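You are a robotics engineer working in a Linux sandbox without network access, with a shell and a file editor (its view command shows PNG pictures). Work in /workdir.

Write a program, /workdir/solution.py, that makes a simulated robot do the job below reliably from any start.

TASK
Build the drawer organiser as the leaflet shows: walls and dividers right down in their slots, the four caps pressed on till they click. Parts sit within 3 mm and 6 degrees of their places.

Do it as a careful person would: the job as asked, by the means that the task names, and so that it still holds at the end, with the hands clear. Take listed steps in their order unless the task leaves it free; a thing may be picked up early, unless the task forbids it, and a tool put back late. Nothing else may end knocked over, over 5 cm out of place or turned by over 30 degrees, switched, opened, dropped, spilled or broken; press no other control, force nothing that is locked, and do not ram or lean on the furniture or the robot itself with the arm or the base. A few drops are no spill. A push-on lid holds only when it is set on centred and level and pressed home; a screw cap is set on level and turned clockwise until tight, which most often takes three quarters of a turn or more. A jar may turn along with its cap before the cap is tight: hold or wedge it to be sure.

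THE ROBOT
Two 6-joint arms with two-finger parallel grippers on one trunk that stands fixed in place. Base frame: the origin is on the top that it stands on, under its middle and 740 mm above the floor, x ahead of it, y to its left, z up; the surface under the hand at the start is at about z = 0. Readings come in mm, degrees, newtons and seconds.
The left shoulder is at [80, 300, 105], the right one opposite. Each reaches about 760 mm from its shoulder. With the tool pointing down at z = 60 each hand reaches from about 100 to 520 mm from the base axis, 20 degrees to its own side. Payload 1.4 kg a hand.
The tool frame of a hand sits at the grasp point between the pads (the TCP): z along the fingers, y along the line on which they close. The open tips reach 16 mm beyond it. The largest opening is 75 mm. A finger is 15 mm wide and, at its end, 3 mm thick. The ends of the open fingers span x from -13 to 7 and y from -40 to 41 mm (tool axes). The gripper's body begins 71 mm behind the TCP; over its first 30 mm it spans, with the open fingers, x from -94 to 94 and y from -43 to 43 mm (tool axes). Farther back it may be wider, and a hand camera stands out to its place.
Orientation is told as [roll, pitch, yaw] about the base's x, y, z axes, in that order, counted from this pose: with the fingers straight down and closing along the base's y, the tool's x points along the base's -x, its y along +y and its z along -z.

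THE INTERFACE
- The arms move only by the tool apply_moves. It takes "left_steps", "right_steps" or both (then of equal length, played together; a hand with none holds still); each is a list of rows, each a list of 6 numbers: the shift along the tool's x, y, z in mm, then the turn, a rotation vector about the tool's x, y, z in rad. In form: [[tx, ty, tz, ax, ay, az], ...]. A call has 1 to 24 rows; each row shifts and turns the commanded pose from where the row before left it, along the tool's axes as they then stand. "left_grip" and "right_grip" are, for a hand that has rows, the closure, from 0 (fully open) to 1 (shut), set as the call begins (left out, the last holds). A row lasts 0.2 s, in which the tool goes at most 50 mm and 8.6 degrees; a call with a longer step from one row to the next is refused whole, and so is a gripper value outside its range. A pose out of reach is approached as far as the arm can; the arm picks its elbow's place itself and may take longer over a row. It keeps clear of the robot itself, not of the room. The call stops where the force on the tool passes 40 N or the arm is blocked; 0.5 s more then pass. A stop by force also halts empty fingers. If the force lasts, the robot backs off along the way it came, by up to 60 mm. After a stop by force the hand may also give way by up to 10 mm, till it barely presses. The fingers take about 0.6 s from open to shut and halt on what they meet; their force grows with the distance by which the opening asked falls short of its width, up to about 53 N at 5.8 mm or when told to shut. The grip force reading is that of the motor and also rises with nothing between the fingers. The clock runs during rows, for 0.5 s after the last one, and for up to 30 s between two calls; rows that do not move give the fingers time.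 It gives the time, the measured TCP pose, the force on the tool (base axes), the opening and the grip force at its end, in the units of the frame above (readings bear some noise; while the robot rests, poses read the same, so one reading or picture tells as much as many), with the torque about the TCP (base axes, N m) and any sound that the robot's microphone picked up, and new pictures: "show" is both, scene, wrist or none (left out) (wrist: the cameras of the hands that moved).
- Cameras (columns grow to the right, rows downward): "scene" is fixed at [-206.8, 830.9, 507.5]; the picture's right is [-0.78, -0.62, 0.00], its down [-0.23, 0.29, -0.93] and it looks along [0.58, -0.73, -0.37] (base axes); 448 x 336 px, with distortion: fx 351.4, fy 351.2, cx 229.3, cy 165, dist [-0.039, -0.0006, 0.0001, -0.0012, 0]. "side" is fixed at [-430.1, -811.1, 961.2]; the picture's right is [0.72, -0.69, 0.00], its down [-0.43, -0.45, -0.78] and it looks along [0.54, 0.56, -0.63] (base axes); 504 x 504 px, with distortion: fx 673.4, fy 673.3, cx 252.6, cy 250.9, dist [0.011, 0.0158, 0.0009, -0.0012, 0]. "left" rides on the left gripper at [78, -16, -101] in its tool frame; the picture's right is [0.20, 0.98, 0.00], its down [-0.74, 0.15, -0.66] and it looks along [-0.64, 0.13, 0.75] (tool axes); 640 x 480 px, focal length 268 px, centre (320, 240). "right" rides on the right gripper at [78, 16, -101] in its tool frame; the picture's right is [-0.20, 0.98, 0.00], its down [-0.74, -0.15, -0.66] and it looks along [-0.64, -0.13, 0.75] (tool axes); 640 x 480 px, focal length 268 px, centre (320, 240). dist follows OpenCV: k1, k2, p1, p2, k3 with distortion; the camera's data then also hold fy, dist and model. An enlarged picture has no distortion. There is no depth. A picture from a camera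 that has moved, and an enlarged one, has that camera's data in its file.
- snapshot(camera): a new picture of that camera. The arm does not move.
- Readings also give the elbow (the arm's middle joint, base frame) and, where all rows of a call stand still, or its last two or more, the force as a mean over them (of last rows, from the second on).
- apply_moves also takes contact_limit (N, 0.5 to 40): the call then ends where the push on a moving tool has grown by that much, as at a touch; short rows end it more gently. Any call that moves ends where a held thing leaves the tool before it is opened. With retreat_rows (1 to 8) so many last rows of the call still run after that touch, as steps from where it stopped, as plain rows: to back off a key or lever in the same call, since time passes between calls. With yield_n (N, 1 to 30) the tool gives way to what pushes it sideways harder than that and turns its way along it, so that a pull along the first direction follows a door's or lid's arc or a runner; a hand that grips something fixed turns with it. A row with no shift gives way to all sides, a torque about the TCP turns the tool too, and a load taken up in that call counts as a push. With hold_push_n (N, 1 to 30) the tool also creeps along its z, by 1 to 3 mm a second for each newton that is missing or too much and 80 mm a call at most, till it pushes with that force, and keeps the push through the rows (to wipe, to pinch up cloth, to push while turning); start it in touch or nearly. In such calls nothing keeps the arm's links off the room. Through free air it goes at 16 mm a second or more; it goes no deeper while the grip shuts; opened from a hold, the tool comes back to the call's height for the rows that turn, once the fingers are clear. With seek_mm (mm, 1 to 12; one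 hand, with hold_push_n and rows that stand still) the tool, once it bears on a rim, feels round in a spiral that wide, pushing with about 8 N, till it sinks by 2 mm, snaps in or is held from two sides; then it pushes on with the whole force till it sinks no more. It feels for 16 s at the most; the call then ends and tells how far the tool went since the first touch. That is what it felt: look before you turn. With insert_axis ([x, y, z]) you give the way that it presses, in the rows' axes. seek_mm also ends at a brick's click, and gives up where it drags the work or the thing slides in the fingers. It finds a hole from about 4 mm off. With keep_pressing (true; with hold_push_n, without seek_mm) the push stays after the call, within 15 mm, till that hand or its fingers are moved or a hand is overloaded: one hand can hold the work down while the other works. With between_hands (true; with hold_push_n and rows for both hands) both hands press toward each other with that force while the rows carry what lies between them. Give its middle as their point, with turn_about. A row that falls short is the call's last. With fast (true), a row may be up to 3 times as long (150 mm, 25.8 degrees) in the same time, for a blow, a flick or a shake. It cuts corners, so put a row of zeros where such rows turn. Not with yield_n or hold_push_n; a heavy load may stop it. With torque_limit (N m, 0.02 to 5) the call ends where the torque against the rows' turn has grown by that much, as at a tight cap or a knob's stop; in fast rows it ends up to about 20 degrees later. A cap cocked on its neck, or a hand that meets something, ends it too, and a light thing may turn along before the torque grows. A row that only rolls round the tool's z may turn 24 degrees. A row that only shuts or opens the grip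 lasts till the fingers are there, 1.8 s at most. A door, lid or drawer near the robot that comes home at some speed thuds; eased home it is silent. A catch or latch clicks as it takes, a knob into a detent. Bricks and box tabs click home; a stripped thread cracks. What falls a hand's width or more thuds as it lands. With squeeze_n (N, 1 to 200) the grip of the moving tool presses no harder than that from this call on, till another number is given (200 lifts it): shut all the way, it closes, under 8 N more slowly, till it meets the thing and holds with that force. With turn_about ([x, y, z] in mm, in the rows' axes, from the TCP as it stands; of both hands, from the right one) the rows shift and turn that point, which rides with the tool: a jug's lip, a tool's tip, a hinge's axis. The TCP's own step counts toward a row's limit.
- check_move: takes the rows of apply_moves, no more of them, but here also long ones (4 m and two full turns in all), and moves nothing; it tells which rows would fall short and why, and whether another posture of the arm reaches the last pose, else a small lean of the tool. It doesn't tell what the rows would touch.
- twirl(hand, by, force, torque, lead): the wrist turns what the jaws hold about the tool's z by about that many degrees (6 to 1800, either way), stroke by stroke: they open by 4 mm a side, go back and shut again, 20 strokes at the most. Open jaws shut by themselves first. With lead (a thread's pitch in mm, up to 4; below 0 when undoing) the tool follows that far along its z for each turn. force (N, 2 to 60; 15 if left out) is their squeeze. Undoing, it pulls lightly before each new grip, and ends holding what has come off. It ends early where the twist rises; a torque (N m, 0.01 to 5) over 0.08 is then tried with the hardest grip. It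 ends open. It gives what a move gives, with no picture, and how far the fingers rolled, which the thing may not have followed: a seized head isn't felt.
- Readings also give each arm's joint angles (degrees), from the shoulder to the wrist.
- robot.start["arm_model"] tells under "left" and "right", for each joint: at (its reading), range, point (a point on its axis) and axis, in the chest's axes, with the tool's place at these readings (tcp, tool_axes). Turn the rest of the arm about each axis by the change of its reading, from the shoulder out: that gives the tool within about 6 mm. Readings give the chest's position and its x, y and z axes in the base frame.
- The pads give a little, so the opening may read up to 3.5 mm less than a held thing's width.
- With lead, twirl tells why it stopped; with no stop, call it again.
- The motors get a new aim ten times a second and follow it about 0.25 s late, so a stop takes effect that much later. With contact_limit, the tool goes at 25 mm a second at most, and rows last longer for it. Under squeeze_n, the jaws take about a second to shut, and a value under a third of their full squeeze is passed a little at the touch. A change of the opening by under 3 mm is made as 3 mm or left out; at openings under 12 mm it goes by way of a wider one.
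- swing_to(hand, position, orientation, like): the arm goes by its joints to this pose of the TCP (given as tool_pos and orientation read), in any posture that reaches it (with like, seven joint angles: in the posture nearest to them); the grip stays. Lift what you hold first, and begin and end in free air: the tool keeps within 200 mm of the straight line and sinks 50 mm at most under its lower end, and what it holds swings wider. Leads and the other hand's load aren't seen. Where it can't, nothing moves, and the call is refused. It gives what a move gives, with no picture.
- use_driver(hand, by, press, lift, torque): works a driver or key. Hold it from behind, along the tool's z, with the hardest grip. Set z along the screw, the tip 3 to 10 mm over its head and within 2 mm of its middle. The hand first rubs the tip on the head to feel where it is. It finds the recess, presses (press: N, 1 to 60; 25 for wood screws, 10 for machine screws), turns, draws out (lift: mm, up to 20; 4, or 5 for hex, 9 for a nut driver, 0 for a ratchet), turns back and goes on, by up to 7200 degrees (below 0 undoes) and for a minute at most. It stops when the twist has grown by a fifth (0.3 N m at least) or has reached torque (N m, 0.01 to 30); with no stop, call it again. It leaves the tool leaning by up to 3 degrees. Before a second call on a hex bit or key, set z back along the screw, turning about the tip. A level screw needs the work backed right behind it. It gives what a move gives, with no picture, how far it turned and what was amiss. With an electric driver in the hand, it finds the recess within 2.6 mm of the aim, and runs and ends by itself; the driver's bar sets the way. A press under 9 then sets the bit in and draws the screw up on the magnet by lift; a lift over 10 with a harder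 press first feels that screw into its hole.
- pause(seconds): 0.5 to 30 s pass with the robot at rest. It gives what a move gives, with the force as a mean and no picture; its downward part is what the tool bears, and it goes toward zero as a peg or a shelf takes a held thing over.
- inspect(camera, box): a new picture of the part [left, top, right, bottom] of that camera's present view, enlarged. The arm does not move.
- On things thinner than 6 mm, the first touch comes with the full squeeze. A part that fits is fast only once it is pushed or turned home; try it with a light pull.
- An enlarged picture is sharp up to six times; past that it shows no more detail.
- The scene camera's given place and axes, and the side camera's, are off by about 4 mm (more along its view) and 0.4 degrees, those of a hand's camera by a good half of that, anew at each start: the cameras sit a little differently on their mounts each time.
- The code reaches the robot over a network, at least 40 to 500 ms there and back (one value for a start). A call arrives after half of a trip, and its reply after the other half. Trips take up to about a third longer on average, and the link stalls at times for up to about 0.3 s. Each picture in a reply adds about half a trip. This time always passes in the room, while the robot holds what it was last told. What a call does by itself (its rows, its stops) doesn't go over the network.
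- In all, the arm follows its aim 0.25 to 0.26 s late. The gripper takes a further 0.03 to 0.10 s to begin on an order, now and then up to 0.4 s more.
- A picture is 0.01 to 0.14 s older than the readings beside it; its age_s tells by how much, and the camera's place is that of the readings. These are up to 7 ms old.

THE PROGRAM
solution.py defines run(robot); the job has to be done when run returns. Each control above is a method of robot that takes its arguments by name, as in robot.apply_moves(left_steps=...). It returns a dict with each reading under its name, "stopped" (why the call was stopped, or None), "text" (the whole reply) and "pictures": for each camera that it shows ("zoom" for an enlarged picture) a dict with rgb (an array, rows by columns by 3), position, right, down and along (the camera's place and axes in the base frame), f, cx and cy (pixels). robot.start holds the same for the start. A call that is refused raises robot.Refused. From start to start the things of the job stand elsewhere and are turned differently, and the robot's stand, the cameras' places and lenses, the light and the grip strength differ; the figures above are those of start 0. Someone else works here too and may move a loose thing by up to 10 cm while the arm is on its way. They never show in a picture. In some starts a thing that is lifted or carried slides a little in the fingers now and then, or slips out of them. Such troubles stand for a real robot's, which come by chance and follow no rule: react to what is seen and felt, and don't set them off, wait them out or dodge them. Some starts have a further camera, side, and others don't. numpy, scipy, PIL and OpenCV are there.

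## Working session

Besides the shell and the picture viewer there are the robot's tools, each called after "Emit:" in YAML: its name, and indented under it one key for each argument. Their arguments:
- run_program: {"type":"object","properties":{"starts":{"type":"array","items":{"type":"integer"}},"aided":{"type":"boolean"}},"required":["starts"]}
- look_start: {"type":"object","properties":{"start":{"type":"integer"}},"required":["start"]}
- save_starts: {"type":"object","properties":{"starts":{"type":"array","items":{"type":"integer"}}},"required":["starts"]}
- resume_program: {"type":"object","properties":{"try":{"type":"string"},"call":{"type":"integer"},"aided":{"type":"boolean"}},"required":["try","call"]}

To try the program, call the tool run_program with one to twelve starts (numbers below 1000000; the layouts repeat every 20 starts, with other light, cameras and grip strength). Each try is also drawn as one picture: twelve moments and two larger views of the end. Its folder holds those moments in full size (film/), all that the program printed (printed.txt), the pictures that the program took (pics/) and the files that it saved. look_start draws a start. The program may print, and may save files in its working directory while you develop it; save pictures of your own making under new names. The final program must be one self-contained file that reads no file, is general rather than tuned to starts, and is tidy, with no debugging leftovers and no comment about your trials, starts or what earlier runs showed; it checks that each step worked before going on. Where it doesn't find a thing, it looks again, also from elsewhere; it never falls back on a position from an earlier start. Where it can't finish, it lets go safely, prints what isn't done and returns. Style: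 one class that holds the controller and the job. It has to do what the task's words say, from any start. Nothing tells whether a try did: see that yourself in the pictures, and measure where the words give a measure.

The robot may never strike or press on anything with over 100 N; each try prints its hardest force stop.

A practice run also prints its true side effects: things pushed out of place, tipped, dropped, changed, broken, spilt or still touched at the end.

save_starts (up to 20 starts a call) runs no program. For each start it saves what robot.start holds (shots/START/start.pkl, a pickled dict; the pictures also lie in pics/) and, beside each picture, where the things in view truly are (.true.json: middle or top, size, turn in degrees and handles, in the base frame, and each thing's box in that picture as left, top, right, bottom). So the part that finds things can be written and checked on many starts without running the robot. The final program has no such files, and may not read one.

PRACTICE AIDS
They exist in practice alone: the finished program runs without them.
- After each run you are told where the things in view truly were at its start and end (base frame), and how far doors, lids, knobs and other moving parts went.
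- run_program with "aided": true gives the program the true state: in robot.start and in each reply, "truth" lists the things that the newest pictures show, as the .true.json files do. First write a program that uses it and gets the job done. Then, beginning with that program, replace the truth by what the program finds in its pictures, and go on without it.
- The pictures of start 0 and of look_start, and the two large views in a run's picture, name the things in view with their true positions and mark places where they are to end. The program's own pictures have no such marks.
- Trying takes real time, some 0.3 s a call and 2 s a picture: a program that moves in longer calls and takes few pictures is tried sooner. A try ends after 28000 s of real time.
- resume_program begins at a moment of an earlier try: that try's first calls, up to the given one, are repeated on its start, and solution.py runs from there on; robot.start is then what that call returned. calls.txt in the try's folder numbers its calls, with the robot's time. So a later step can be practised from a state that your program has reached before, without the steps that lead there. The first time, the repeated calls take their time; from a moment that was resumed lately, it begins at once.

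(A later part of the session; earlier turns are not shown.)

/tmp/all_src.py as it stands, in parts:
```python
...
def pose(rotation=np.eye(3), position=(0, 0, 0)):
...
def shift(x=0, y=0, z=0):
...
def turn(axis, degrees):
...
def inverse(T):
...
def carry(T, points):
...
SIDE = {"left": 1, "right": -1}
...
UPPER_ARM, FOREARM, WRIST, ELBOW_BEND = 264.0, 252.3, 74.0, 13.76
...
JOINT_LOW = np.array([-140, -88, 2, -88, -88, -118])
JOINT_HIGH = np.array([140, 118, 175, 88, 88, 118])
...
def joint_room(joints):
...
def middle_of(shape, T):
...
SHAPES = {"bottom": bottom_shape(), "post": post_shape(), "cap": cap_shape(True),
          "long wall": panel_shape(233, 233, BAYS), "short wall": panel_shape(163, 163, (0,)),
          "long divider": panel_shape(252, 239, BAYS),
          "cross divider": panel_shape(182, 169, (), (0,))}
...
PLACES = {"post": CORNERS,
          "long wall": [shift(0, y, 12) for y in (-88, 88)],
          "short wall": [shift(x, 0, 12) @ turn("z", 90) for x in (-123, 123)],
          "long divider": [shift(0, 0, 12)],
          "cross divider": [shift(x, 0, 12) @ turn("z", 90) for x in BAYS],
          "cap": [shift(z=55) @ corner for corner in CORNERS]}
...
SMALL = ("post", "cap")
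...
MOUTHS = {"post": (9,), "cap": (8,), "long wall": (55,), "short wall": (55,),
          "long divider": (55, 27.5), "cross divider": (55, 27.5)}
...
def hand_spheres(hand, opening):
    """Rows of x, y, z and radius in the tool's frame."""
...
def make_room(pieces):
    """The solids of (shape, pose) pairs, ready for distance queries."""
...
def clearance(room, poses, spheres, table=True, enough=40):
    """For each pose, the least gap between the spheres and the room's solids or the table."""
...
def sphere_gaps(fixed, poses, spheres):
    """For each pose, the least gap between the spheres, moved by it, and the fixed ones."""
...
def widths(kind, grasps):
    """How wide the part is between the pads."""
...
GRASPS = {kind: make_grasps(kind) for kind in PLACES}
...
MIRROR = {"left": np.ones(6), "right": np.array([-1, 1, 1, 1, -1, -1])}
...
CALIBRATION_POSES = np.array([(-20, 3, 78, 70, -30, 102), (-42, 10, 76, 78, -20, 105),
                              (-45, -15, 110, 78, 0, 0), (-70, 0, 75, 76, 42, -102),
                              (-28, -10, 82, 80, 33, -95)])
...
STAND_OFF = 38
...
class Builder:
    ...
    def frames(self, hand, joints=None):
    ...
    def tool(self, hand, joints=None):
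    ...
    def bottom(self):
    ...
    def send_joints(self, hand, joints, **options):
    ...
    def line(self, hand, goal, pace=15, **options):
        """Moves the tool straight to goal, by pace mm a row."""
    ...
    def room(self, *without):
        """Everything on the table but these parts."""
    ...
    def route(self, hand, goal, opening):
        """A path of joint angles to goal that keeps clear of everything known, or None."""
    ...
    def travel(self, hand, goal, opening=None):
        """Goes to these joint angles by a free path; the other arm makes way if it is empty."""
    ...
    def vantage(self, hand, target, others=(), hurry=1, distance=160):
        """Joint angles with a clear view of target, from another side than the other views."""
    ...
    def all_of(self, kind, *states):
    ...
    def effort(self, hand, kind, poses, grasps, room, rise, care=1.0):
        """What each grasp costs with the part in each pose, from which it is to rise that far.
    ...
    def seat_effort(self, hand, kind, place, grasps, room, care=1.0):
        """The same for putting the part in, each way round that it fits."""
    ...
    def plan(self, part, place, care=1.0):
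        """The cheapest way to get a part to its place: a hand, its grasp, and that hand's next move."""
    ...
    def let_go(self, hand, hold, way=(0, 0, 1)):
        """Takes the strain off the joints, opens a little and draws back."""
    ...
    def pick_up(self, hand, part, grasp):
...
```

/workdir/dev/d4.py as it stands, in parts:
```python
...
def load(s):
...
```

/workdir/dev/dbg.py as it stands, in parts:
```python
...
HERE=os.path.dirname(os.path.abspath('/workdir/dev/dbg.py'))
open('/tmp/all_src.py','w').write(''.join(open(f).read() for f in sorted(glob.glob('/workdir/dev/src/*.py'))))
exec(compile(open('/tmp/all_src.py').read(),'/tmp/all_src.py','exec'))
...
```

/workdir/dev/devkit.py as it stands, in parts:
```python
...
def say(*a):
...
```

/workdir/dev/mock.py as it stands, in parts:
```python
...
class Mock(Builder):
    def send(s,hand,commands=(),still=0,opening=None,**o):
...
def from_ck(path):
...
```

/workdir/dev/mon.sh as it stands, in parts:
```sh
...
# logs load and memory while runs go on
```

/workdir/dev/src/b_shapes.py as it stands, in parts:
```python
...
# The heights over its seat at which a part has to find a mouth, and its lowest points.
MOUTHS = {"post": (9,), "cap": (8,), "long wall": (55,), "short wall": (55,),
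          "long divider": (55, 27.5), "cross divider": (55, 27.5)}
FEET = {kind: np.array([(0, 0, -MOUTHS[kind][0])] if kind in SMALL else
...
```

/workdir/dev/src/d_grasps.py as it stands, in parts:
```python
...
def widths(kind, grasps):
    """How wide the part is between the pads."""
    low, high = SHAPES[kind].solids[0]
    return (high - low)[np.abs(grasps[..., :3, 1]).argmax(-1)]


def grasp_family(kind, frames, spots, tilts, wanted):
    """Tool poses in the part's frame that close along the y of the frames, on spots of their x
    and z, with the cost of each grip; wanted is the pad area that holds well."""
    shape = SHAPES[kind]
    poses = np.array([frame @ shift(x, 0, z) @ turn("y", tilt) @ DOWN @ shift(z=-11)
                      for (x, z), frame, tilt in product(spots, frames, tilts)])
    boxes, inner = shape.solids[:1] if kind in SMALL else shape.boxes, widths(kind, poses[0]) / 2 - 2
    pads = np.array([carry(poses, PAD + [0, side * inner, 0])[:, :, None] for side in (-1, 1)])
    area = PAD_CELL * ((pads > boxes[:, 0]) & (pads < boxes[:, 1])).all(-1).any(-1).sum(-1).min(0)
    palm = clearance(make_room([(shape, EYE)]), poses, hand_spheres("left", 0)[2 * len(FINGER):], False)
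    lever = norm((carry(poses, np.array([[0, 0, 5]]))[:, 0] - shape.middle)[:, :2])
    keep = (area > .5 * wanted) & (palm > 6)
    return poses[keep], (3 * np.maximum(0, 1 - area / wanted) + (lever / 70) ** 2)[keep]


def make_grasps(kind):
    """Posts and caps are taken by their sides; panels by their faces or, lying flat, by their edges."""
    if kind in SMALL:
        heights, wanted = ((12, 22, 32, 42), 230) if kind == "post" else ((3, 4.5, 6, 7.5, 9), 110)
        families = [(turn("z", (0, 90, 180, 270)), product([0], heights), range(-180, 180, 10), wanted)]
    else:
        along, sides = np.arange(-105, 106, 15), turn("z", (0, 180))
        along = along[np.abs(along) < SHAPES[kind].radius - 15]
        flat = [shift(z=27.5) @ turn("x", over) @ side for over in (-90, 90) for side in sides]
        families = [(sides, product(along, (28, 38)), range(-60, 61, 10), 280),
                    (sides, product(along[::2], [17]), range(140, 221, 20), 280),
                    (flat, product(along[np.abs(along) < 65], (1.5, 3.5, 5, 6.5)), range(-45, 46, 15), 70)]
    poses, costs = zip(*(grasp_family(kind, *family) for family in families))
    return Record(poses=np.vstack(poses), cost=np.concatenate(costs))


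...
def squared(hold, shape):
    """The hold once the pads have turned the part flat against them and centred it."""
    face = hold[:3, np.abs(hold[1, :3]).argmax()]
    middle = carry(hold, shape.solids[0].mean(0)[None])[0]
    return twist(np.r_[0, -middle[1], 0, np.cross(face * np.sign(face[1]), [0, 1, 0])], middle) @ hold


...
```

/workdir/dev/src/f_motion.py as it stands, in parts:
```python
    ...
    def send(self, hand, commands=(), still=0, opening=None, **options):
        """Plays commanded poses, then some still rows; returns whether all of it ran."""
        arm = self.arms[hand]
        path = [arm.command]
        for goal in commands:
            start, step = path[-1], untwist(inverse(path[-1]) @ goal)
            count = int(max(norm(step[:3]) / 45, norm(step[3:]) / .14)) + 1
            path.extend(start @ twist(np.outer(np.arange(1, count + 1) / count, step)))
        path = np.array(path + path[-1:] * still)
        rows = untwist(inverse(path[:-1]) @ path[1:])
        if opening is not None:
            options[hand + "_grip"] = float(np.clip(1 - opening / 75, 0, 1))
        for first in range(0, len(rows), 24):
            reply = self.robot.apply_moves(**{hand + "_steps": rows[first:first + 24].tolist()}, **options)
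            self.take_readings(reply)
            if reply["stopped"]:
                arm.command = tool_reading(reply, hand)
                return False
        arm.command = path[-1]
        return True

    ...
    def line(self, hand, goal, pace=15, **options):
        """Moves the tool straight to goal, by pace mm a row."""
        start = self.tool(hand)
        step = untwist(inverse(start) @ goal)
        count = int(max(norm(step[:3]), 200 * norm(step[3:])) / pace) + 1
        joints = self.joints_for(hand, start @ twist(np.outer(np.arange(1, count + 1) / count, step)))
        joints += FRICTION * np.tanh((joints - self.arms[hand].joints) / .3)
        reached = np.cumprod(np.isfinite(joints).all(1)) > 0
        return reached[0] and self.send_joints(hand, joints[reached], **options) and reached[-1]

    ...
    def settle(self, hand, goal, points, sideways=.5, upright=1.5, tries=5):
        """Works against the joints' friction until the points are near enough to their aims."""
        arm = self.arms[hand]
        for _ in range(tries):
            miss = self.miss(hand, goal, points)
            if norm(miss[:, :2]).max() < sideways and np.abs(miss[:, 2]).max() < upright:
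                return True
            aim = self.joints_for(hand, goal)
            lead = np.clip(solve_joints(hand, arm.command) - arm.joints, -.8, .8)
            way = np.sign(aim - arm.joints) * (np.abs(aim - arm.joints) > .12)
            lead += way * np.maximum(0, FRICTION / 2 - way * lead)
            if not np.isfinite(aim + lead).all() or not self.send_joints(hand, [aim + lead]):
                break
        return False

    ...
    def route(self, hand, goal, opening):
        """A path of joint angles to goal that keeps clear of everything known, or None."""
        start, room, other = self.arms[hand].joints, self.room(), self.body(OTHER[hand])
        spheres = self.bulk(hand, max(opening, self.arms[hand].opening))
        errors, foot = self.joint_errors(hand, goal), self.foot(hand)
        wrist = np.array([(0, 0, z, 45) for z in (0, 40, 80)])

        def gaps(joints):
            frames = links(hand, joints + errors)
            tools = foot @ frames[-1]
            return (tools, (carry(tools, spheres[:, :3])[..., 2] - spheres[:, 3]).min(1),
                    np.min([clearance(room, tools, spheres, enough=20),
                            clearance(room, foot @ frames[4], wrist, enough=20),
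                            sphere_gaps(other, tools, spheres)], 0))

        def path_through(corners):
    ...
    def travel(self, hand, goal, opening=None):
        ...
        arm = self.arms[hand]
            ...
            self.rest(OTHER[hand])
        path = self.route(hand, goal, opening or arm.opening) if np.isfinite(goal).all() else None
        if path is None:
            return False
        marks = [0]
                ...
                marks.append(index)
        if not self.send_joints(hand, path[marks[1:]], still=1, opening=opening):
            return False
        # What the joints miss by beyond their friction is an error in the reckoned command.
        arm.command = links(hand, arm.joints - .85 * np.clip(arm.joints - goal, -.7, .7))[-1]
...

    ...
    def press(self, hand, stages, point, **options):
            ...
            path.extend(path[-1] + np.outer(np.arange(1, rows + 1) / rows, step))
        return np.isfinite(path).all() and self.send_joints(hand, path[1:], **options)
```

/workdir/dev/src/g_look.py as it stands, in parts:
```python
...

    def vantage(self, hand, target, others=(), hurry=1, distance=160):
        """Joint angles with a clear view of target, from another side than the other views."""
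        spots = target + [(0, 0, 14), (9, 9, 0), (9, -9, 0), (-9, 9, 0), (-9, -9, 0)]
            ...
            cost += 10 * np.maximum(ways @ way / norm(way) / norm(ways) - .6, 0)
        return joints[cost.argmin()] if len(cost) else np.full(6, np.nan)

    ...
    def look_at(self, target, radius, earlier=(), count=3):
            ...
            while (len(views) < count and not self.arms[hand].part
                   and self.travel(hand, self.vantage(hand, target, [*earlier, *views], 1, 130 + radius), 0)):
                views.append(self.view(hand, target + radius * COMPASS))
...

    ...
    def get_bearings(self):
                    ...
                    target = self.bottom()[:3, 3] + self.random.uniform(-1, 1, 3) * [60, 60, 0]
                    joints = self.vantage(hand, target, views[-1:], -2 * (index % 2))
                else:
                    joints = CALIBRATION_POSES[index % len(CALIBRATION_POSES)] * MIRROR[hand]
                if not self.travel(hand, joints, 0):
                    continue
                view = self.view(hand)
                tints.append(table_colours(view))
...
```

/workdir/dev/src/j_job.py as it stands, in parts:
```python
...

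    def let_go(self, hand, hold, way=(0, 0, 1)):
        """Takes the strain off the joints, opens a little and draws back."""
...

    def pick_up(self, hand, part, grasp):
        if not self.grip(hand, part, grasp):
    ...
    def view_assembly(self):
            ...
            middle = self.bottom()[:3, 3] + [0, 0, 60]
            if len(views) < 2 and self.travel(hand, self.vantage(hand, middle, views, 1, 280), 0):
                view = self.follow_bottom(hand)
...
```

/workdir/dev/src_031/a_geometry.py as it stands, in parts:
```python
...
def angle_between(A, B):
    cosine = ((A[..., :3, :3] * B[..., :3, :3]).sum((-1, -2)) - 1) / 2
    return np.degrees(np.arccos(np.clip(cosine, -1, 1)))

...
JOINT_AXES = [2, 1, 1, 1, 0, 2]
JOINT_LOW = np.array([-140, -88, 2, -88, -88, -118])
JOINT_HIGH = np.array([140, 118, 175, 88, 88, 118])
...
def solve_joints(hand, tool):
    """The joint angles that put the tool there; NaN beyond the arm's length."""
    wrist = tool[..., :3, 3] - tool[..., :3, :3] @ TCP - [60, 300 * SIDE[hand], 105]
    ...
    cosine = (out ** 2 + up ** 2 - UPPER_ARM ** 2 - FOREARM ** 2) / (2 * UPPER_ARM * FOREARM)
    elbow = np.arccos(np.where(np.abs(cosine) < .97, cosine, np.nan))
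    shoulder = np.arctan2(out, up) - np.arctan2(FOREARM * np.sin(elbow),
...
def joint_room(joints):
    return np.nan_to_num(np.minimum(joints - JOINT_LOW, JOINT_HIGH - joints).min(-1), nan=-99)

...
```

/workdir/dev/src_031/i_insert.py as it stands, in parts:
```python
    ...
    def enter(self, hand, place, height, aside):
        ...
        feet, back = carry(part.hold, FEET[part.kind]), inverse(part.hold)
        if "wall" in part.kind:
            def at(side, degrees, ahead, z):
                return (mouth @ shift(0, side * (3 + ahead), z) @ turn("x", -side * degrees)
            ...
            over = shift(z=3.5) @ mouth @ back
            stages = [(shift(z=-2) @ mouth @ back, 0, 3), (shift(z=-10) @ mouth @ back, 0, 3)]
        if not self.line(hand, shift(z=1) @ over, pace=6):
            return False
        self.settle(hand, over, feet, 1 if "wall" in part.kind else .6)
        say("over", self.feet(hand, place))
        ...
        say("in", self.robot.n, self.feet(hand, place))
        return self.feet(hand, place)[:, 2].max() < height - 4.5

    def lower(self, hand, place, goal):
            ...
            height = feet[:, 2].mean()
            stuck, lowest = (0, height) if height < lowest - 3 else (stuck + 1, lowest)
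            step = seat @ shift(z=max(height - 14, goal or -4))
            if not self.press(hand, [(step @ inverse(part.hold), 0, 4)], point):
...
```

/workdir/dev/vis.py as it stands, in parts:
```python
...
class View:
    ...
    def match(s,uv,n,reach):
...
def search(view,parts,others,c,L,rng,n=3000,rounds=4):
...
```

```bash
cd /workdir/dev; python3 sy.py 035_start122 389 505 -v | cut -c1-120 | grep -v '^plate\|^witness\|^seat'; echo; python3 sy.py 035_start124 412 464 -v | cut -c1-120 | grep -v '^plate\|^witness\|^seat'; python3 sy.py 035_start124 645 700 -v | cut -c1-120; sed -n '645,660p' ../runs/035_start124/log.txt | sed 's/ M \[[^]]*\]//; s/\(left\|right\) joints allow.*\]//' | cut -c1-190
```

```text
== 035_start122
PLAN 389 long wall held [293. 353. 10.] -> [0. 88.] left put 0.91 t17 cpu50
hold 1 0.92 0.92 86 mv 0.52 [-0.4 -0.1 -0.1 -0.1 0.2 0.1]
over [0.7 -2.6 58.6 0.7 -2.2 59.5]
in 396 [0.9 -0.4 49.6 0.9 -1.2 51.1]
over [1.7 -3. 60.1 1.7 -2. 59.5]
in 399 [-6.4 -3.6 57.5 -6.6 -4.2 47.9]
hold 2 0.71 0.72 325 mv 0.36 [0.3 -0.2 -0.8 -0. 1.1 0.4]
over [0.4 -2.6 58.5 0.4 -2. 59.4]
in 411 [0.5 -0.7 50.2 0.5 -1.6 50.6]
over [0.1 -0.7 59.6 0.1 -1. 59.3]
in 414 [0.4 0.9 49.8 0.4 1.8 49.8]
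lower 414 [0.4 0.9 49.8 0.4 1.8 49.8] 0
lower 415 [0.9 -0.2 41.9 0.9 0.9 41.9] 0
lower 416 [-0.1 -0.9 33.4 -0.1 0.5 33. ] 0
lower 417 [-0.3 -0.9 27.1 -0.3 0.3 25.9] 0
lower 418 [-0.3 -1.2 26.8 -0.3 0.2 24.5] 0
lower 419 [-0.4 -1. 26.9 -0.4 0.3 24.2] 1
hold 2 0.22 0.90 237 mv 30.98 SLID [8.3 0.2 -3.7 -0.1 14.6 -0.4]
FAILED 431
PLAN 431 long wall held [293. 353. 10.] -> [0. 88.] left put 4.13 t20 cpu52
hold 2 0.85 0.84 318 mv 0.22 [-1. 0.1 -0.2 -0.3 -0.3 0.4]
over [0.6 -2.2 58.9 0.6 -2.1 60.2]
in 443 [-2.9 -2.5 57.2 -2.9 -2.8 53.1]
over [-1.5 -4.2 58.5 -1.5 -2.6 59.8]
in 446 [-10.4 -3.5 57.5 -10.6 -5. 48.3]
hold 2 0.85 0.86 328 mv 0.14 [0.8 0.1 -0. -0.1 0.9 -0.1]
over [0.4 -2.3 59.8 0.4 -2. 59.4]
in 460 [1.2 0.4 43.2 1.2 -0.1 44.6]
lower 460 [1.2 0.4 43.2 1.2 -0.1 44.6] 0
lower 461 [1. 0.3 29.3 0.9 0.1 30.7] 0
lower 462 [-0.5 0.3 25. -0.5 -0.2 23. ] 0
lower 463 [-0.4 0.8 22.1 -0.4 0.1 19.3] 0
lower 464 [0.3 0.7 19.3 0.2 -0.1 16.1] 0
lower 465 [0.8 0.3 16.2 0.7 0.3 12.9] 1
lower 466 [0.8 0.3 14.9 0.8 0.3 12.2] 0
lower 467 [0.7 0.2 14.9 0.7 0.2 12.2] 1
hold 2 0.24 0.84 317 mv 13.07 SLID [-3.6 -0.1 1.3 0. -6.5 0.1]
FAILED 479
PLAN 479 long wall held [293. 353. 10.] -> [0. 88.] left put 6.98 t23 cpu54
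hold 2 0.83 0.84 321 mv 0.17 [0. 0. 0.2 0.1 -0. -0. ]
over [0.5 -1.9 59.7 0.5 -2.2 60.3]
in 490 [0.7 -0.6 44.2 0.7 0.2 44.8]
lower 490 [0.7 -0.6 44.2 0.7 0.2 44.8] 0
lower 491 [0.8 -0.8 30.4 0.8 -0.1 31.4] 0
lower 492 [0.8 -0.7 17.1 0.8 -0.2 18.1] 0
lower 493 [0.7 -0.5 4.6 0.7 0.2 5.2] 0
lower 494 [-0.8 -0.6 0.7 -0.8 -0.2 0.1] 0
checkpoint longider 505 t25 cpu56

== 035_start124
PLAN 412 long wall held [238. 155. 10.] -> [0. 88.] right put 0.93 t17 cpu76
hold 1 0.89 0.89 83 mv 3.65 [-0.2 -0.3 -0.1 -0.3 0.1 -0.2]
over [0.2 -1.6 59.4 0.2 -2.2 59.9]
in 418 [1.3 -0.3 41.4 1.3 0.7 42.8]
lower 418 [1.3 -0.3 41.4 1.3 0.7 42.8] 0
lower 419 [1. 0.2 28.1 1. 0.6 28.6] 0
lower 420 [0.5 -0.2 21.6 0.5 0.6 20.5] 0
lower 421 [1.3 0.3 15.5 1.3 0. 14.3] 0
lower 422 [1.8 0.3 12.6 1.8 0.1 11.1] 0
lower 423 [1.8 -0. 12.4 1.8 -0.2 10.9] 0
lower 424 [1.8 -0.3 12.4 1.8 -0.1 10.9] 1
hold 2 0.24 0.88 238 mv 13.87 SLID [-3.2 0.2 0.4 -0. -6.4 0. ]
FAILED 434
PLAN 434 long wall held [238. 155. 10.] -> [0. 88.] right put 3.83 t19 cpu77
hold 2 0.81 0.81 293 mv 0.17 [0.4 0.2 -0.7 0.1 -0.3 -0.3]
over [-0.5 -3. 59.2 -0.5 -2.6 58.1]
in 447 [1. -0.4 42.6 1. -0.2 42.9]
lower 447 [1. -0.4 42.6 1. -0.2 42.9] 0
lower 448 [0.2 -1.2 28.8 0.2 -0.7 28.7] 0
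lower 449 [1.5 -0.8 13.2 1.5 -0.2 14. ] 0
lower 450 [1.3 -1. 0.4 1.3 -0.4 0.3] 0
checkpoint longider 464 t20 cpu79
== 035_start124
PLAN 645 cap held [446. 237. 17.] -> [-123. 88.] left set down 7.77 t28 cpu94
witness [] []
hold 1 0.84 0.83 36 mv 0.58 [-0.1 0.1 -0.2 0.1 -0.4 0. ]
[658] heard: thud
checkpoint end 659 t28 cpu95
645 apply_moves left rows 7 pos [447.9, 239.1, 66.9] F [0.0, 0.2, -0.8] w 23.0 J [8.4, 18.8, 0.0, 95.8, 45.7, 89.9, 4.2] 
646 apply_moves left rows 24 pos [288.2, -89.4, 161.4] F [1.5, 3.2, -2.6] w 23.0 J [59.8, 22.0, 0.0, 72.1, 58.2, 100.5, 41.6] left hand out of reach, approached as far as the arm can: row 15
647 apply_moves left rows 1 pos [288.0, -89.4, 161.5] F [0.9, 2.3, -1.4] w 23.0 J [59.8, 22.0, 0.0, 72.1, 58.2, 100.5, 41.6] 
648 inspect  2.05 times; it has an f, cx and cy of its own
649 apply_moves left rows 24 pos [288.1, -89.4, 161.5] F [0.9, 2.4, -1.0] w 23.0 J [59.8, 22.0, 0.0, 72.1, 58.2, 100.5, 41.6] left hand out of reach, approached as far as the arm can: row 1 
650 apply_moves left rows 7 pos [288.1, -89.5, 161.5] F [1.2, 2.6, -1.5] w 23.0 J [59.8, 22.0, 0.0, 72.1, 58.2, 100.5, 41.6] left hand out of reach, approached as far as the arm can: row 1 (
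651 apply_moves left rows 1 pos [288.1, -89.5, 161.5] F [0.1, 2.3, -1.4] w 23.0 J [59.8, 22.0, 0.0, 72.1, 58.2, 100.5, 41.6] left hand out of reach, approached as far as the arm can: row 1 (
652 apply_moves left rows 1 pos [288.1, -89.5, 161.5] F [1.1, 2.3, -2.0] w 23.0 J [59.8, 22.0, 0.0, 72.1, 58.2, 100.5, 41.6] 
653 apply_moves left rows 1 pos [288.1, -89.5, 161.5] F [0.5, 2.1, -1.1] w 23.0 J [59.8, 22.0, 0.0, 72.1, 58.2, 100.5, 41.6] 
654 apply_moves left rows 1 pos [288.1, -89.5, 161.5] F [1.4, 2.4, -1.1] w 23.0 J [59.8, 22.0, 0.0, 72.1, 58.2, 100.5, 41.6] 
655 apply_moves left rows 1 pos [288.1, -89.5, 161.4] F [1.4, 3.3, -1.1] w 23.0 J [59.8, 22.0, 0.0, 72.1, 58.2, 100.5, 41.6] 
656 apply_moves left rows 5 pos [288.1, -89.4, 161.3] F [1.8, 1.7, -1.2] w 23.0 J [59.9, 22.1, 0.0, 72.1, 58.2, 100.7, 41.8] 
657 apply_moves left rows 5 pos [372.2, 11.1, 292.8] F [-2.8, 2.4, -4.5] w 23.0 J [39.5, 14.8, 0.0, 55.4, 69.2, 89.1, 29.8] 
658 apply_moves left rows 3 pos [372.3, 11.6, 293.9] F [-0.9, -0.1, -1.6] w 36.0 J [39.4, 14.8, 0.0, 55.0, 69.5, 89.1, 29.9]  / heard: thud
659 apply_moves left rows 10 pos [414.1, 95.8, 371.0] F [-0.7, -0.3, -1.7] w 36.0 J [22.1, 24.6, 0.0, 21.2, 87.3, 76.1, 22.4] left hand out of reach, approached as far as the arm can: row 4 
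```

```bash
cd /workdir/dev; sed -n '646p;649p;659p' ../runs/035_start124/log.txt | cut -c1-700; grep -l 'out of reach' ../runs/03[145]*/log.txt | while read f; do echo $f $(grep 'out of reach' $f | cut -d' ' -f1 | tr '\n' ' '); done; python3 - <<'E'
import re,glob,collections
c=collections.Counter()
for f in glob.glob('/workdir/runs/035*/log.txt'):
    for l in open(f):
        t=l.split('] ',)[-1] if 'apply' in l else ''
        t=re.sub(r'.* J \[[^]]*\]','',l) if 'apply' in l else ''
        t=re.sub(r'(left|right) joints allow[^]]*\]','',t); t=re.sub(r'[-\d.]+','N',t).strip()[:150]; c[t]+=1
for t,n in c.most_common(14): print(n,t)
E
python3 -c "
import pickle;s=pickle.load(open('/workdir/shots/4/start.pkl','rb'));print([(j['range']) for j in s['arm_model']['left']['joints']] if 'joints' in s['arm_model']['left'] else s['arm_model']['left'])"
```

```text
646 apply_moves left rows 24 pos [288.2, -89.4, 161.4] F [1.5, 3.2, -2.6] M [-0.15, 0.14, -0.02] w 23.0 J [59.8, 22.0, 0.0, 72.1, 58.2, 100.5, 41.6] left hand out of reach, approached as far as the arm can: row 15 (row 15: the arm would meet the other arm; short by 14.0 mm and 1.0 degrees) / left joints allow a turn about the tool's z of: [0.0, -70.0]
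649 apply_moves left rows 24 pos [288.1, -89.4, 161.5] F [0.9, 2.4, -1.0] M [-0.18, 0.2, 0.06] w 23.0 J [59.8, 22.0, 0.0, 72.1, 58.2, 100.5, 41.6] left hand out of reach, approached as far as the arm can: row 1 (row 1: the arm would meet the other arm; short by 5.0 mm and 0.0 degrees) / left joints allow a turn about the tool's z of: [0.0, -70.0]
659 apply_moves left rows 10 pos [414.1, 95.8, 371.0] F [-0.7, -0.3, -1.7] M [0.0, -0.08, 0.02] w 36.0 J [22.1, 24.6, 0.0, 21.2, 87.3, 76.1, 22.4] left hand out of reach, approached as far as the arm can: row 4 (row 4: joint 4 at its end (1 is at the shoulder); short by 29.0 mm and 2.0 degrees) / left joints allow a turn about the tool's z of: [10.0, -90.0]
../runs/035_start124/log.txt 646 649 650 651 659
3821 
36 / stops so far: N, the hardest at N N
5 / heard: snap
4 left hand out of reach, approached as far as the arm can: row N (row N: the arm would meet the other arm; short by N mm and N degrees) /
1 / stops so far: N, the hardest at N N / stopped in row N (right hand): the force on the tool passed its limit at N N (the readings are from after the 
1 / heard: thud
1 left hand out of reach, approached as far as the arm can: row N (row N: joint N at its end (N is at the shoulder); short by N mm and N degrees) /
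{'at': [0.35, 25.58, 0.0, 76.79, 78.58, 89.68, 0.47], 'range': [[-148.0, 173.0], [-88.0, 118.0], [0.0, 0.0], [2.0, 175.0], [-88.0, 88.0], [2.0, 178.0], [-118.0, 118.0]], 'point': [[60.0, 300.0, -40.9], [80.0, 299.9, 0.0], [80.0, 299.9, 0.0], [194.0, 299.2, 238.1], [446.2, 297.6, 244.2], [484.4, 297.4, 169.6], [444.3, 297.5, 135.0]], 'axis': [[0.0, 0.0, -1.0], [0.0061, 1.0, 0.0], [0.0, 0.0, 0.0], [0.0061, 1.0, 0.0], [0.0061, 1.0, 0.0], [0.9998, -0.0061, -0.0166], [0.0167, 0.0055, 0.9998]], 'slides': [False, False, False, False, False, False, False], 'tcp': [398.2, 296.6, 4.7], 'tool_axes': [[-0.9999, -0.0021, 0.0167], [-0.0022, 1.0, -0.0055], [-0.0167, -0.0055, -0.9998]]}
```

```bash
cd /workdir/dev; cat > ins.py <<'E'
# insertion statistics: per kind, the sequence of heights
import re,sys,glob
for f in sorted(sum([glob.glob('/workdir/runs/%s*/say.txt'%a) for a in sys.argv[2:]],[])):
    out=None
    for l in list(open(f))+['PLAN 0 x']:
        if l.startswith('PLAN'):
            if out and len(out)>1 and re.search(sys.argv[1],out[0]): print(f[14:17],f[23:26],' '.join(out))
            m=re.match(r'PLAN (\d+) (.*) held .* (left|right) put (\S+)',l); out=[m.group(1)+' '+m.group(2)+' '+m.group(3)[0]+m.group(4)+':'] if m else None
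        elif out and l.startswith(('in ','lower')):
            v=[float(x) for x in re.search(r'\[(.*)\]',l).group(1).split()]; z=v[2::3]
            s='%.0f'%z[0] if len(z)==1 or abs(z[0]-z[1])<2 else '%.0f/%.0f'%tuple(z)
            if l[0]=='i': out.append('['+s+']')
            elif out[-1]!='['+s+']': out.append(s)
        elif out and l.startswith('hold'): out.append('h'+l[5]+'S'*('SLID' in l))
E
python3 ins.py 'wall|divider' 031 035; python3 ins.py 'post|cap' 034 035 | cut -c5- | paste - - | cut -c1-150; sed -n '636,645p' ../runs/035_start124/log.txt | sed 's/ M \[[^]]*\]//; s/\(left\|right\) joints allow.*\]//' | cut -c1-140
```

```text
031 101 236 short wall l1.51: h0 [42] 27 10 -1
031 101 266 long wall l1.60: h0 [39] 20/22 -0/2
031 101 292 short wall r0.94: h0 [44] 31 16 3
031 101 320 long wall l0.91: h0 [42] 26 11 -1
031 101 341 long divider l1.15: h0 [42] 31 [17] 0
031 101 376 cross divider r1.49: h0 [45] 34 [26] [18] 4 -1
031 101 412 cross divider r1.43: h0 [44] 30 [15] -1
031 101 440 cross divider r1.15: h0 [43] 35 [17] 3
031 107 520 long wall r4.89: h0 [55/60] [50/55] h0 [49/55] [42] 26 10 -0
031 107 566 short wall r1.00: h0 [44] 31 17 4 0
031 107 592 long wall l1.03: h0 [44] 30 14 1
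031 107 616 short wall r3.33: h0 [39] 16 0
031 107 642 long divider l1.35: h0 [43] 31 [16] 1
031 107 678 cross divider r1.21: h0 [41] 29 [26] [16] 1
031 107 715 cross divider r1.34: h0 [40] 29 [16] 0
031 107 745 cross divider r1.86: h0 [40] 29 [12] -1
035 122 286 long wall l1.26: h1 [55] [55] h2 [55] [43] 29 17 4 1
035 122 342 short wall r0.93: h1 [54] [45] 29 16 2
035 122 363 short wall r2.65: h1 [47] 36 29 18 7 1
035 122 389 long wall l0.91: h1 [50] [58/48] h2 [50] [50] 42 33 27 27/24 27/24 h2S
035 122 431 long wall l4.13: h2 [57/53] [58/48] h2 [43] 29 25/23 22/19 19/16 16/13 15/12 15/12 h2S
035 122 479 long wall l6.98: h2 [44] 30 17 5 1
035 122 513 long divider l1.03: h1 [44] 34 [18] 5 3
035 122 557 cross divider r1.29: h1 [44] 32 [17] 2
035 122 576 cross divider r1.13: h1 [44] 34 [18] 3
035 122 595 cross divider r1.48: h1 [45] 32 [16] 1
035 124 345 short wall r1.56: h1 [43] 28 15 -0
035 124 370 long wall r0.98: h1 [42] 28 14 -1
035 124 390 short wall r0.86: h1 [44] 30 16 2
035 124 412 long wall r0.93: h1 [41] 28 22 16 13 12 12 h2S
035 124 434 long wall r3.83: h2 [43] 29 13 0
035 124 476 long divider r0.95: h1S h2 [44] 34 [17] 3
035 124 514 cross divider r1.14: h1 [43] 34 [17] 3
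035 124 539 cross divider r0.97: h1 [45] 35 [18] 4 -0
035 124 574 cross divider r0.89: h1 [46] 35 [18] 4 -1
035 138 362 long wall l1.12: h1 [44] 29 15 1
035 138 382 short wall r1.05: h1 [43] 30 17 3
035 138 403 long wall r1.79: h1 [41/43] 24/26 9 -0
101 499 cap l3.59: h2 [8] [3]	101 545 cap l1.51: h2 [1]
101 581 cap l1.58: h2 [2]	101 613 cap l2.08: h2 [2]
122 161 post l1.36: h2 [1]	122 187 post l0.92: h2 [1]
122 210 post l1.50: h2 [0]	122 259 post r0.76: h2 [1]
122 638 cap l2.10: h2 [8] [2]	122 682 cap l1.28: h2 [2]
122 723 cap l2.09: h2 [3]	122 775 cap l4.87: h2 [1]
124 199 post r1.77: h2 [-0]	124 250 post r0.84: h2 [0]
124 273 post r0.92: h2 [0]	124 311 post r0.81: h2 [0]
124 613 cap r1.89: h2 [2]	125 173 post l1.87: h2 [9] [9] h2 [1]
126 159 post l1.91: h2 [1]	126 208 post r0.94: h2 [1]
126 257 post r0.86: h2 [0]	133 182 post l2.46: h2 [-0]
133 205 post l1.11: h2S [-0]	133 232 post l0.82: h2 [-0]
133 256 post l1.21: h2 [-0]	138 166 post l1.38: h2 [8] [0]
138 219 post r1.32: h2 [1]	138 244 post l0.79: h2S [9] [9] h2S [8] [8] h2 [0]
138 334 post r0.95: h2 [0]	
636 apply_moves right rows 3 pos [500.0, -68.3, 99.3] F [-4.7, -2.4, -0.8] w 0.0 J [22.5, 52.6, 0.0, 34.8, 76.3, 74.6, 2.1] 
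637 apply_moves right rows 4 pos [500.4, -69.9, 94.2] F [-3.6, -0.1, 13.3] w 0.0 J [22.4, 52.6, 0.0, 35.9, 75.6, 75.0, 2.1]  / heard: snap
638 apply_moves right rows 4 pos [503.4, -67.4, 107.2] F [2.8, 2.0, 1.4] w 0.0 J [22.4, 52.2, 0.0, 33.9, 76.1, 74.4, 2.2] 
639 apply_moves right rows 1 pos [509.4, -62.8, 120.1] F [2.7, 0.8, 0.8] w 0.0 J [22.6, 54.5, 0.0, 26.8, 78.9, 74.4, 2.3] 
640 apply_moves left rows 20 pos [446.4, 243.0, 72.0] F [0.0, -0.1, -0.2] w 43.8 J [7.6, 17.6, 0.0, 96.2, 45.9, 89.3, 3.8] 
641 inspect  2.42 times; it has an f, cx and cy of its own
642 apply_moves left rows 3 pos [448.1, 238.6, 48.2] F [-0.5, 0.2, 1.4] w 43.8 J [8.5, 19.3, 0.0, 99.5, 41.0, 90.0, 4.2] 
643 apply_moves left rows 3 pos [448.3, 239.2, 32.3] F [0.5, 0.1, 1.0] w 43.8 J [8.4, 20.3, 0.0, 101.9, 37.6, 90.0, 4.2] 
644 apply_moves left rows 6 pos [448.1, 238.8, 31.6] F [-0.3, -0.7, 1.3] w 23.0 J [8.5, 20.3, 0.0, 102.1, 37.3, 90.0, 4.2] 
645 apply_moves left rows 7 pos [447.9, 239.1, 66.9] F [0.0, 0.2, -0.8] w 23.0 J [8.4, 18.8, 0.0, 95.8, 45.7, 89.9, 4.2] 
```

```bash
cd /workdir/dev; export OMP_NUM_THREADS=1 OPENBLAS_NUM_THREADS=1; cat > ed.py <<'E'
# tiny patch helper: rep(file, old, new)
def rep(f,old,new,n=1):
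    p='/workdir/dev/src/'+f+'.py' if '.' not in f else '/workdir/dev/'+f
    s=open(p).read(); assert s.count(old)>=1,(f,old[:70]); assert n==0 or s.count(old)==n,(f,s.count(old),old[:70]); open(p,'w').write(s.replace(old,new))
def cut(f,a,b,new):
    p='/workdir/dev/src/'+f+'.py'; s=open(p).read(); assert s.count(a)==1,(f,a); i=s.index(a); j=s.index(b,i+1) if b else len(s); open(p,'w').write(s[:i]+new+s[j:])
E
python3 - <<'E'
from ed import *
rep('a_geometry','JOINT_LOW = np.array([-140, -88, 2,','JOINT_LOW = np.array([-140, -88, 22,')
rep('a_geometry','''"""The joint angles that put the tool there; NaN beyond the arm's length."""''','''"""The joint angles that put the tool there; beyond the arm's length, the elbow is straight."""''')
rep('a_geometry','np.arccos(np.where(np.abs(cosine) < .97, cosine, np.nan))','np.arccos(np.clip(cosine, -1, 1))')
rep('a_geometry','return np.nan_to_num(np.minimum(joints - JOINT_LOW, JOINT_HIGH - joints).min(-1), nan=-99)','return np.minimum(joints - JOINT_LOW, JOINT_HIGH - joints).min(-1)')
rep('f_motion','''            if reply["stopped"]:''','''            if reply["stopped"] or "out of reach" in reply["text"]:''')
rep('f_motion','np.cumprod(np.isfinite(joints).all(1)) > 0','np.cumprod(joint_room(joints) > min(-3, joint_room(self.arms[hand].joints) - 3)) > 0')
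rep('f_motion','if not np.isfinite(aim + lead).all() or not self.send_joints','if not self.send_joints')
rep('f_motion','return np.isfinite(path).all() and self.send_joints','return self.send_joints')
rep('f_motion','''        path = self.route(hand, goal, opening or arm.opening) if np.isfinite(goal).all() else None
''','''        path = self.route(hand, goal, opening or arm.opening) if joint_room(goal) > -1 else None
''')
rep('f_motion','''        if not self.send_joints(hand, path[marks[1:]], still=1, opening=opening):
            return False
''','''        # Fingers that still reach round something don't move until they are away from it.
        late = opening is not None and min(clearance(self.room(), self.tool(hand)[None], hand_spheres(hand, width))[0]
                                           for width in (opening, arm.opening)) < 6
        if not self.send_joints(hand, path[marks[1:]], still=1, opening=None if late else opening):
            return False
        if late:
            self.send(hand, still=3, opening=opening)
''')
rep('f_motion','''        wrist = np.array([(0, 0, z, 45) for z in (0, 40, 80)])
''','''        wrist = np.array([(0, 0, z, 45) for z in (0, 40, 80)])
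        forearm = np.array([(0, 0, z, 42) for z in np.linspace(0, FOREARM, 7)])
''')
rep('f_motion','''                            sphere_gaps(other, tools, spheres)], 0))''','''                            sphere_gaps(other, tools, spheres),
                            sphere_gaps(other, foot @ frames[2], forearm)], 0))''')
rep('g_look','''        return joints[cost.argmin()] if len(cost) else np.full(6, np.nan)''','''        return joints[np.argsort(cost)[:3]]''')
rep('g_look','''    def vantage(self, hand, target, others=(), hurry=1, distance=160):
        """Joint angles with a clear view of target, from another side than the other views."""''','''    def go_to_see(self, hand, target, others=(), hurry=1, distance=160):
        """Takes the hand to a clear view of target, from another side than the other views."""''')
rep('g_look','''        return joints[np.argsort(cost)[:3]]''','''        return any(self.travel(hand, joints[index], 0) for index in np.argsort(cost)[:3])''')
rep('g_look','''self.travel(hand, self.vantage(hand, target, [*earlier, *views], 1, 130 + radius), 0)''','''self.go_to_see(hand, target, [*earlier, *views], 1, 130 + radius)''')
rep('g_look','''                    joints = self.vantage(hand, target, views[-1:], -2 * (index % 2))
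                else:
                    joints = CALIBRATION_POSES[index % len(CALIBRATION_POSES)] * MIRROR[hand]
                if not self.travel(hand, joints, 0):
                    continue
''','''                    arrived = self.go_to_see(hand, target, views[-1:], -2 * (index % 2))
                else:
                    arrived = self.travel(hand, CALIBRATION_POSES[index % len(CALIBRATION_POSES)] * MIRROR[hand], 0)
                if not arrived:
                    continue
''')
rep('j_job','self.travel(hand, self.vantage(hand, middle, views, 1, 280), 0)','self.go_to_see(hand, middle, views, 1, 280)')
# letting go
cut('j_job','    def let_go(','    def pick_up(','''    def let_go(self, hand, hold, way=np.array([0, 0, 1])):
        """Takes the strain off the joints, opens a little and draws back until the part is left behind."""
        arm, part = self.arms[hand], self.arms[hand].part
        self.send_joints(hand, [arm.joints])
        self.send(hand, still=3, opening=widths(part.kind, inverse(hold)) + 12)
        arm.part, tool = None, self.tool(hand)
        goals = pose(position=np.outer(np.arange(STAND_OFF, 80, 6), way)) @ tool
        gaps = clearance(make_room([(part.shape, tool @ hold)]), goals, hand_spheres(hand, 0), False, 10)
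        self.line(hand, goals[gaps.argmax()], pace=7, still=1)

''')
# insertion
rep('b_shapes','''"long wall": (55,), "short wall": (55,),
          "long divider": (55, 27.5), "cross divider": (55, 27.5)}''','''**{kind: (55, 27.5) for kind in PLACES if kind not in SMALL}}''')
rep('i_insert','''        if "wall" in part.kind:
            def at''','''        leaning = "wall" in part.kind and height == MOUTHS[part.kind][0]
        if leaning:
            def at''')
rep('i_insert','1 if "wall" in part.kind else .6','1 if leaning else .6')
rep('i_insert','''            stages = [(shift(z=-2) @ mouth @ back, 0, 3), (shift(z=-10) @ mouth @ back, 0, 3)]''','''            stages = [(shift(z=-2) @ mouth @ back, 0, 3), (shift(z=-10) @ mouth @ back, 0, 3)]''')
rep('i_insert','.max() < height - 4.5','.max() < height - (4.5 if part.kind in SMALL else 6.5)')
rep('i_insert','''            stuck, lowest = (0, height) if height < lowest - 3 else (stuck + 1, lowest)
            step = seat @ shift(z=max(height - 14, goal or -4))''','''            stuck, lowest = (0, height) if height < lowest - 4.5 else (stuck + 1, lowest)
            step = seat @ shift(z=max(height - 11, goal or -4))''')
# lengthwise grasps
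rep('d_grasps','''    low, high = SHAPES[kind].solids[0]
    return (high - low)[np.abs''','''    return np.ptp(SHAPES[kind].solids, (0, 1))[np.abs''')
rep('d_grasps','''    boxes, inner = shape.solids[:1] if kind in SMALL else shape.boxes,''','''    boxes, inner = shape.solids if kind in SMALL else shape.boxes,''')
rep('d_grasps','''"""Posts and caps are taken by their sides; panels by their faces or, lying flat, by their edges."""''','''"""Posts and caps are taken by their sides or their ends; panels by their faces or their edges."""''')
rep('d_grasps','''        families = [(turn("z", (0, 90, 180, 270)), product([0], heights), range(-180, 180, 10), wanted)]''','''        ends = shift(*SHAPES[kind].middle) @ turn("x", (-90, 90))
        families = [(turn("z", (0, 90, 180, 270)), product([0], heights), range(-180, 180, 10), wanted),
                    (ends, [(0, 0), (3, 0), (-3, 0), (0, 3), (0, -3)], range(-180, 180, 15), .75 * wanted)]''')
rep('d_grasps','middle = carry(hold, shape.solids[0].mean(0)[None])[0]','middle = middle_of(shape, hold)')
E
cat > t.py <<'E'
from mock import *
for k in SMALL: g=GRASPS[k]; w=widths(k,g.poses); print(k,[(x,(w==x).sum(),g.cost[w==x].min().round(2)) for x in np.unique(w)])
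b=from_ck('../runs/035_start138/ck_longwall.pkl'); print(b.state[-3:])
k='short wall'; g=GRASPS[k]; room=b.room(*b.parts)
for place in PLACES[k]:
  print((b.bottom()@place)[:3,3])
  for h in SIDE:
    for care in (1,.3):
        c=b.seat_effort(h,k,place,g.poses,room,care).min(0); ok=np.isfinite(c)
        tilt=np.degrees(np.arccos(-g.poses[ok,2,2]))
        print(' ',h,care,ok.sum(),np.sort(c)[:1],np.unique(tilt.round()))
        for p in b.all_of(k,'loose'):
            e=b.effort(h,k,p.pose[None],g.poses,b.room(p),STAND_OFF,care)[0]; print('      pick',p.pose[:2,3].round(),np.isfinite(e).sum(),np.isfinite(e+c).sum(), b.plan(p,place,care).cost if h=='right' else '')
E
python3 t.py
```

```text
post [(np.float64(24.0), np.int64(576), np.float64(0.0)), (np.float64(64.0), np.int64(200), np.float64(0.5))]
cap [(np.float64(17.0), np.int64(232), np.float64(0.06)), (np.float64(24.0), np.int64(700), np.float64(0.0))]
[443.79 -32.28 541.48]
[566.75 -29.11  12.  ]
  left 1 0 [inf] []
      pick [ 363. -199.] 27 0 
      pick [ 357. -247.] 5 0 
  left 0.3 0 [inf] []
      pick [ 363. -199.] 35 0 
      pick [ 357. -247.] 9 0 
  right 1 0 [inf] []
      pick [ 363. -199.] 116 0 inf
      pick [ 357. -247.] 118 0 inf
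  right 0.3 0 [inf] []
      pick [ 363. -199.] 120 0 inf
      pick [ 357. -247.] 122 0 inf
[320.83 -35.46  12.  ]
  left 1 124 [1.02] [10. 20. 30. 40. 50. 60.]
      pick [ 363. -199.] 27 13 
      pick [ 357. -247.] 5 0 
  left 0.3 142 [1.02] [ 0. 10. 20. 30. 40. 50. 60.]
      pick [ 363. -199.] 35 15 
      pick [ 357. -247.] 9 1 
  right 1 132 [1.02] [ 0. 10. 20. 30. 40. 50. 60.]
      pick [ 363. -199.] 116 66 1.6241629041933718
      pick [ 357. -247.] 118 66 1.6166173332876501
  right 0.3 150 [1.02] [ 0. 10. 20. 30. 40. 50. 60.]
      pick [ 363. -199.] 120 75 1.6241629041933718
      pick [ 357. -247.] 122 75 1.6166173332876501
```

```bash
cd /workdir/dev; ls ../runs/035_start138/film; python3 -c "
import cv2,numpy as np
a=cv2.imread('../runs/035_start138/film.png'); cv2.imwrite('m.png',cv2.resize(a[600:,:640],None,fx=2,fy=2,interpolation=cv2.INTER_CUBIC))"; python3 -c "
import json;d=json.load(open('/workdir/shots/18/pics/000_scene.true.json'));print(type(d), d.keys() if isinstance(d,dict) else ''); t=d if isinstance(d,list) else d.get('things',d); print(json.dumps(t)[:700])"
```

```text
00_0s.png
01_50s.png
02_112s.png
03_163s.png
04_242s.png
05_385s.png
06_535s.png
07_827s.png
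08_968s.png
09_1134s.png
10_1400s.png
11_1574s.png
<class 'dict'> dict_keys(['time_s', 'things'])
[{"name": "organiser bottom", "centre": [443.0, -26.0, 6.0], "size": [270.0, 200.0, 12.0], "yaw": -179.0, "tilt": 0, "foot_top_z": [0.0, 12.0], "box": [196, 173, 253, 205]}, {"name": "corner post", "centre": [443.0, 407.0, 41.0], "size": [24.0, 24.0, 64.0], "yaw": -141.0, "tilt": 3, "foot_top_z": [9.0, 74.0], "box": [161, 210, 169, 228]}, {"name": "corner post", "centre": [514.0, 143.0, 32.0], "size": [24.0, 24.0, 64.0], "yaw": 84.0, "tilt": 0, "foot_top_z": [0.0, 64.0], "box": [188, 184, 197, 199]}, {"name": "corner post", "centre": [452.0, 153.0, 12.0], "size": [24.0, 24.0, 64.0], "yaw": 91.0, "tilt": 90, "foot_top_z": [0.0, 24.0], "box": [196, 195, 206, 205]}, {"name": "corner post", "cen
```

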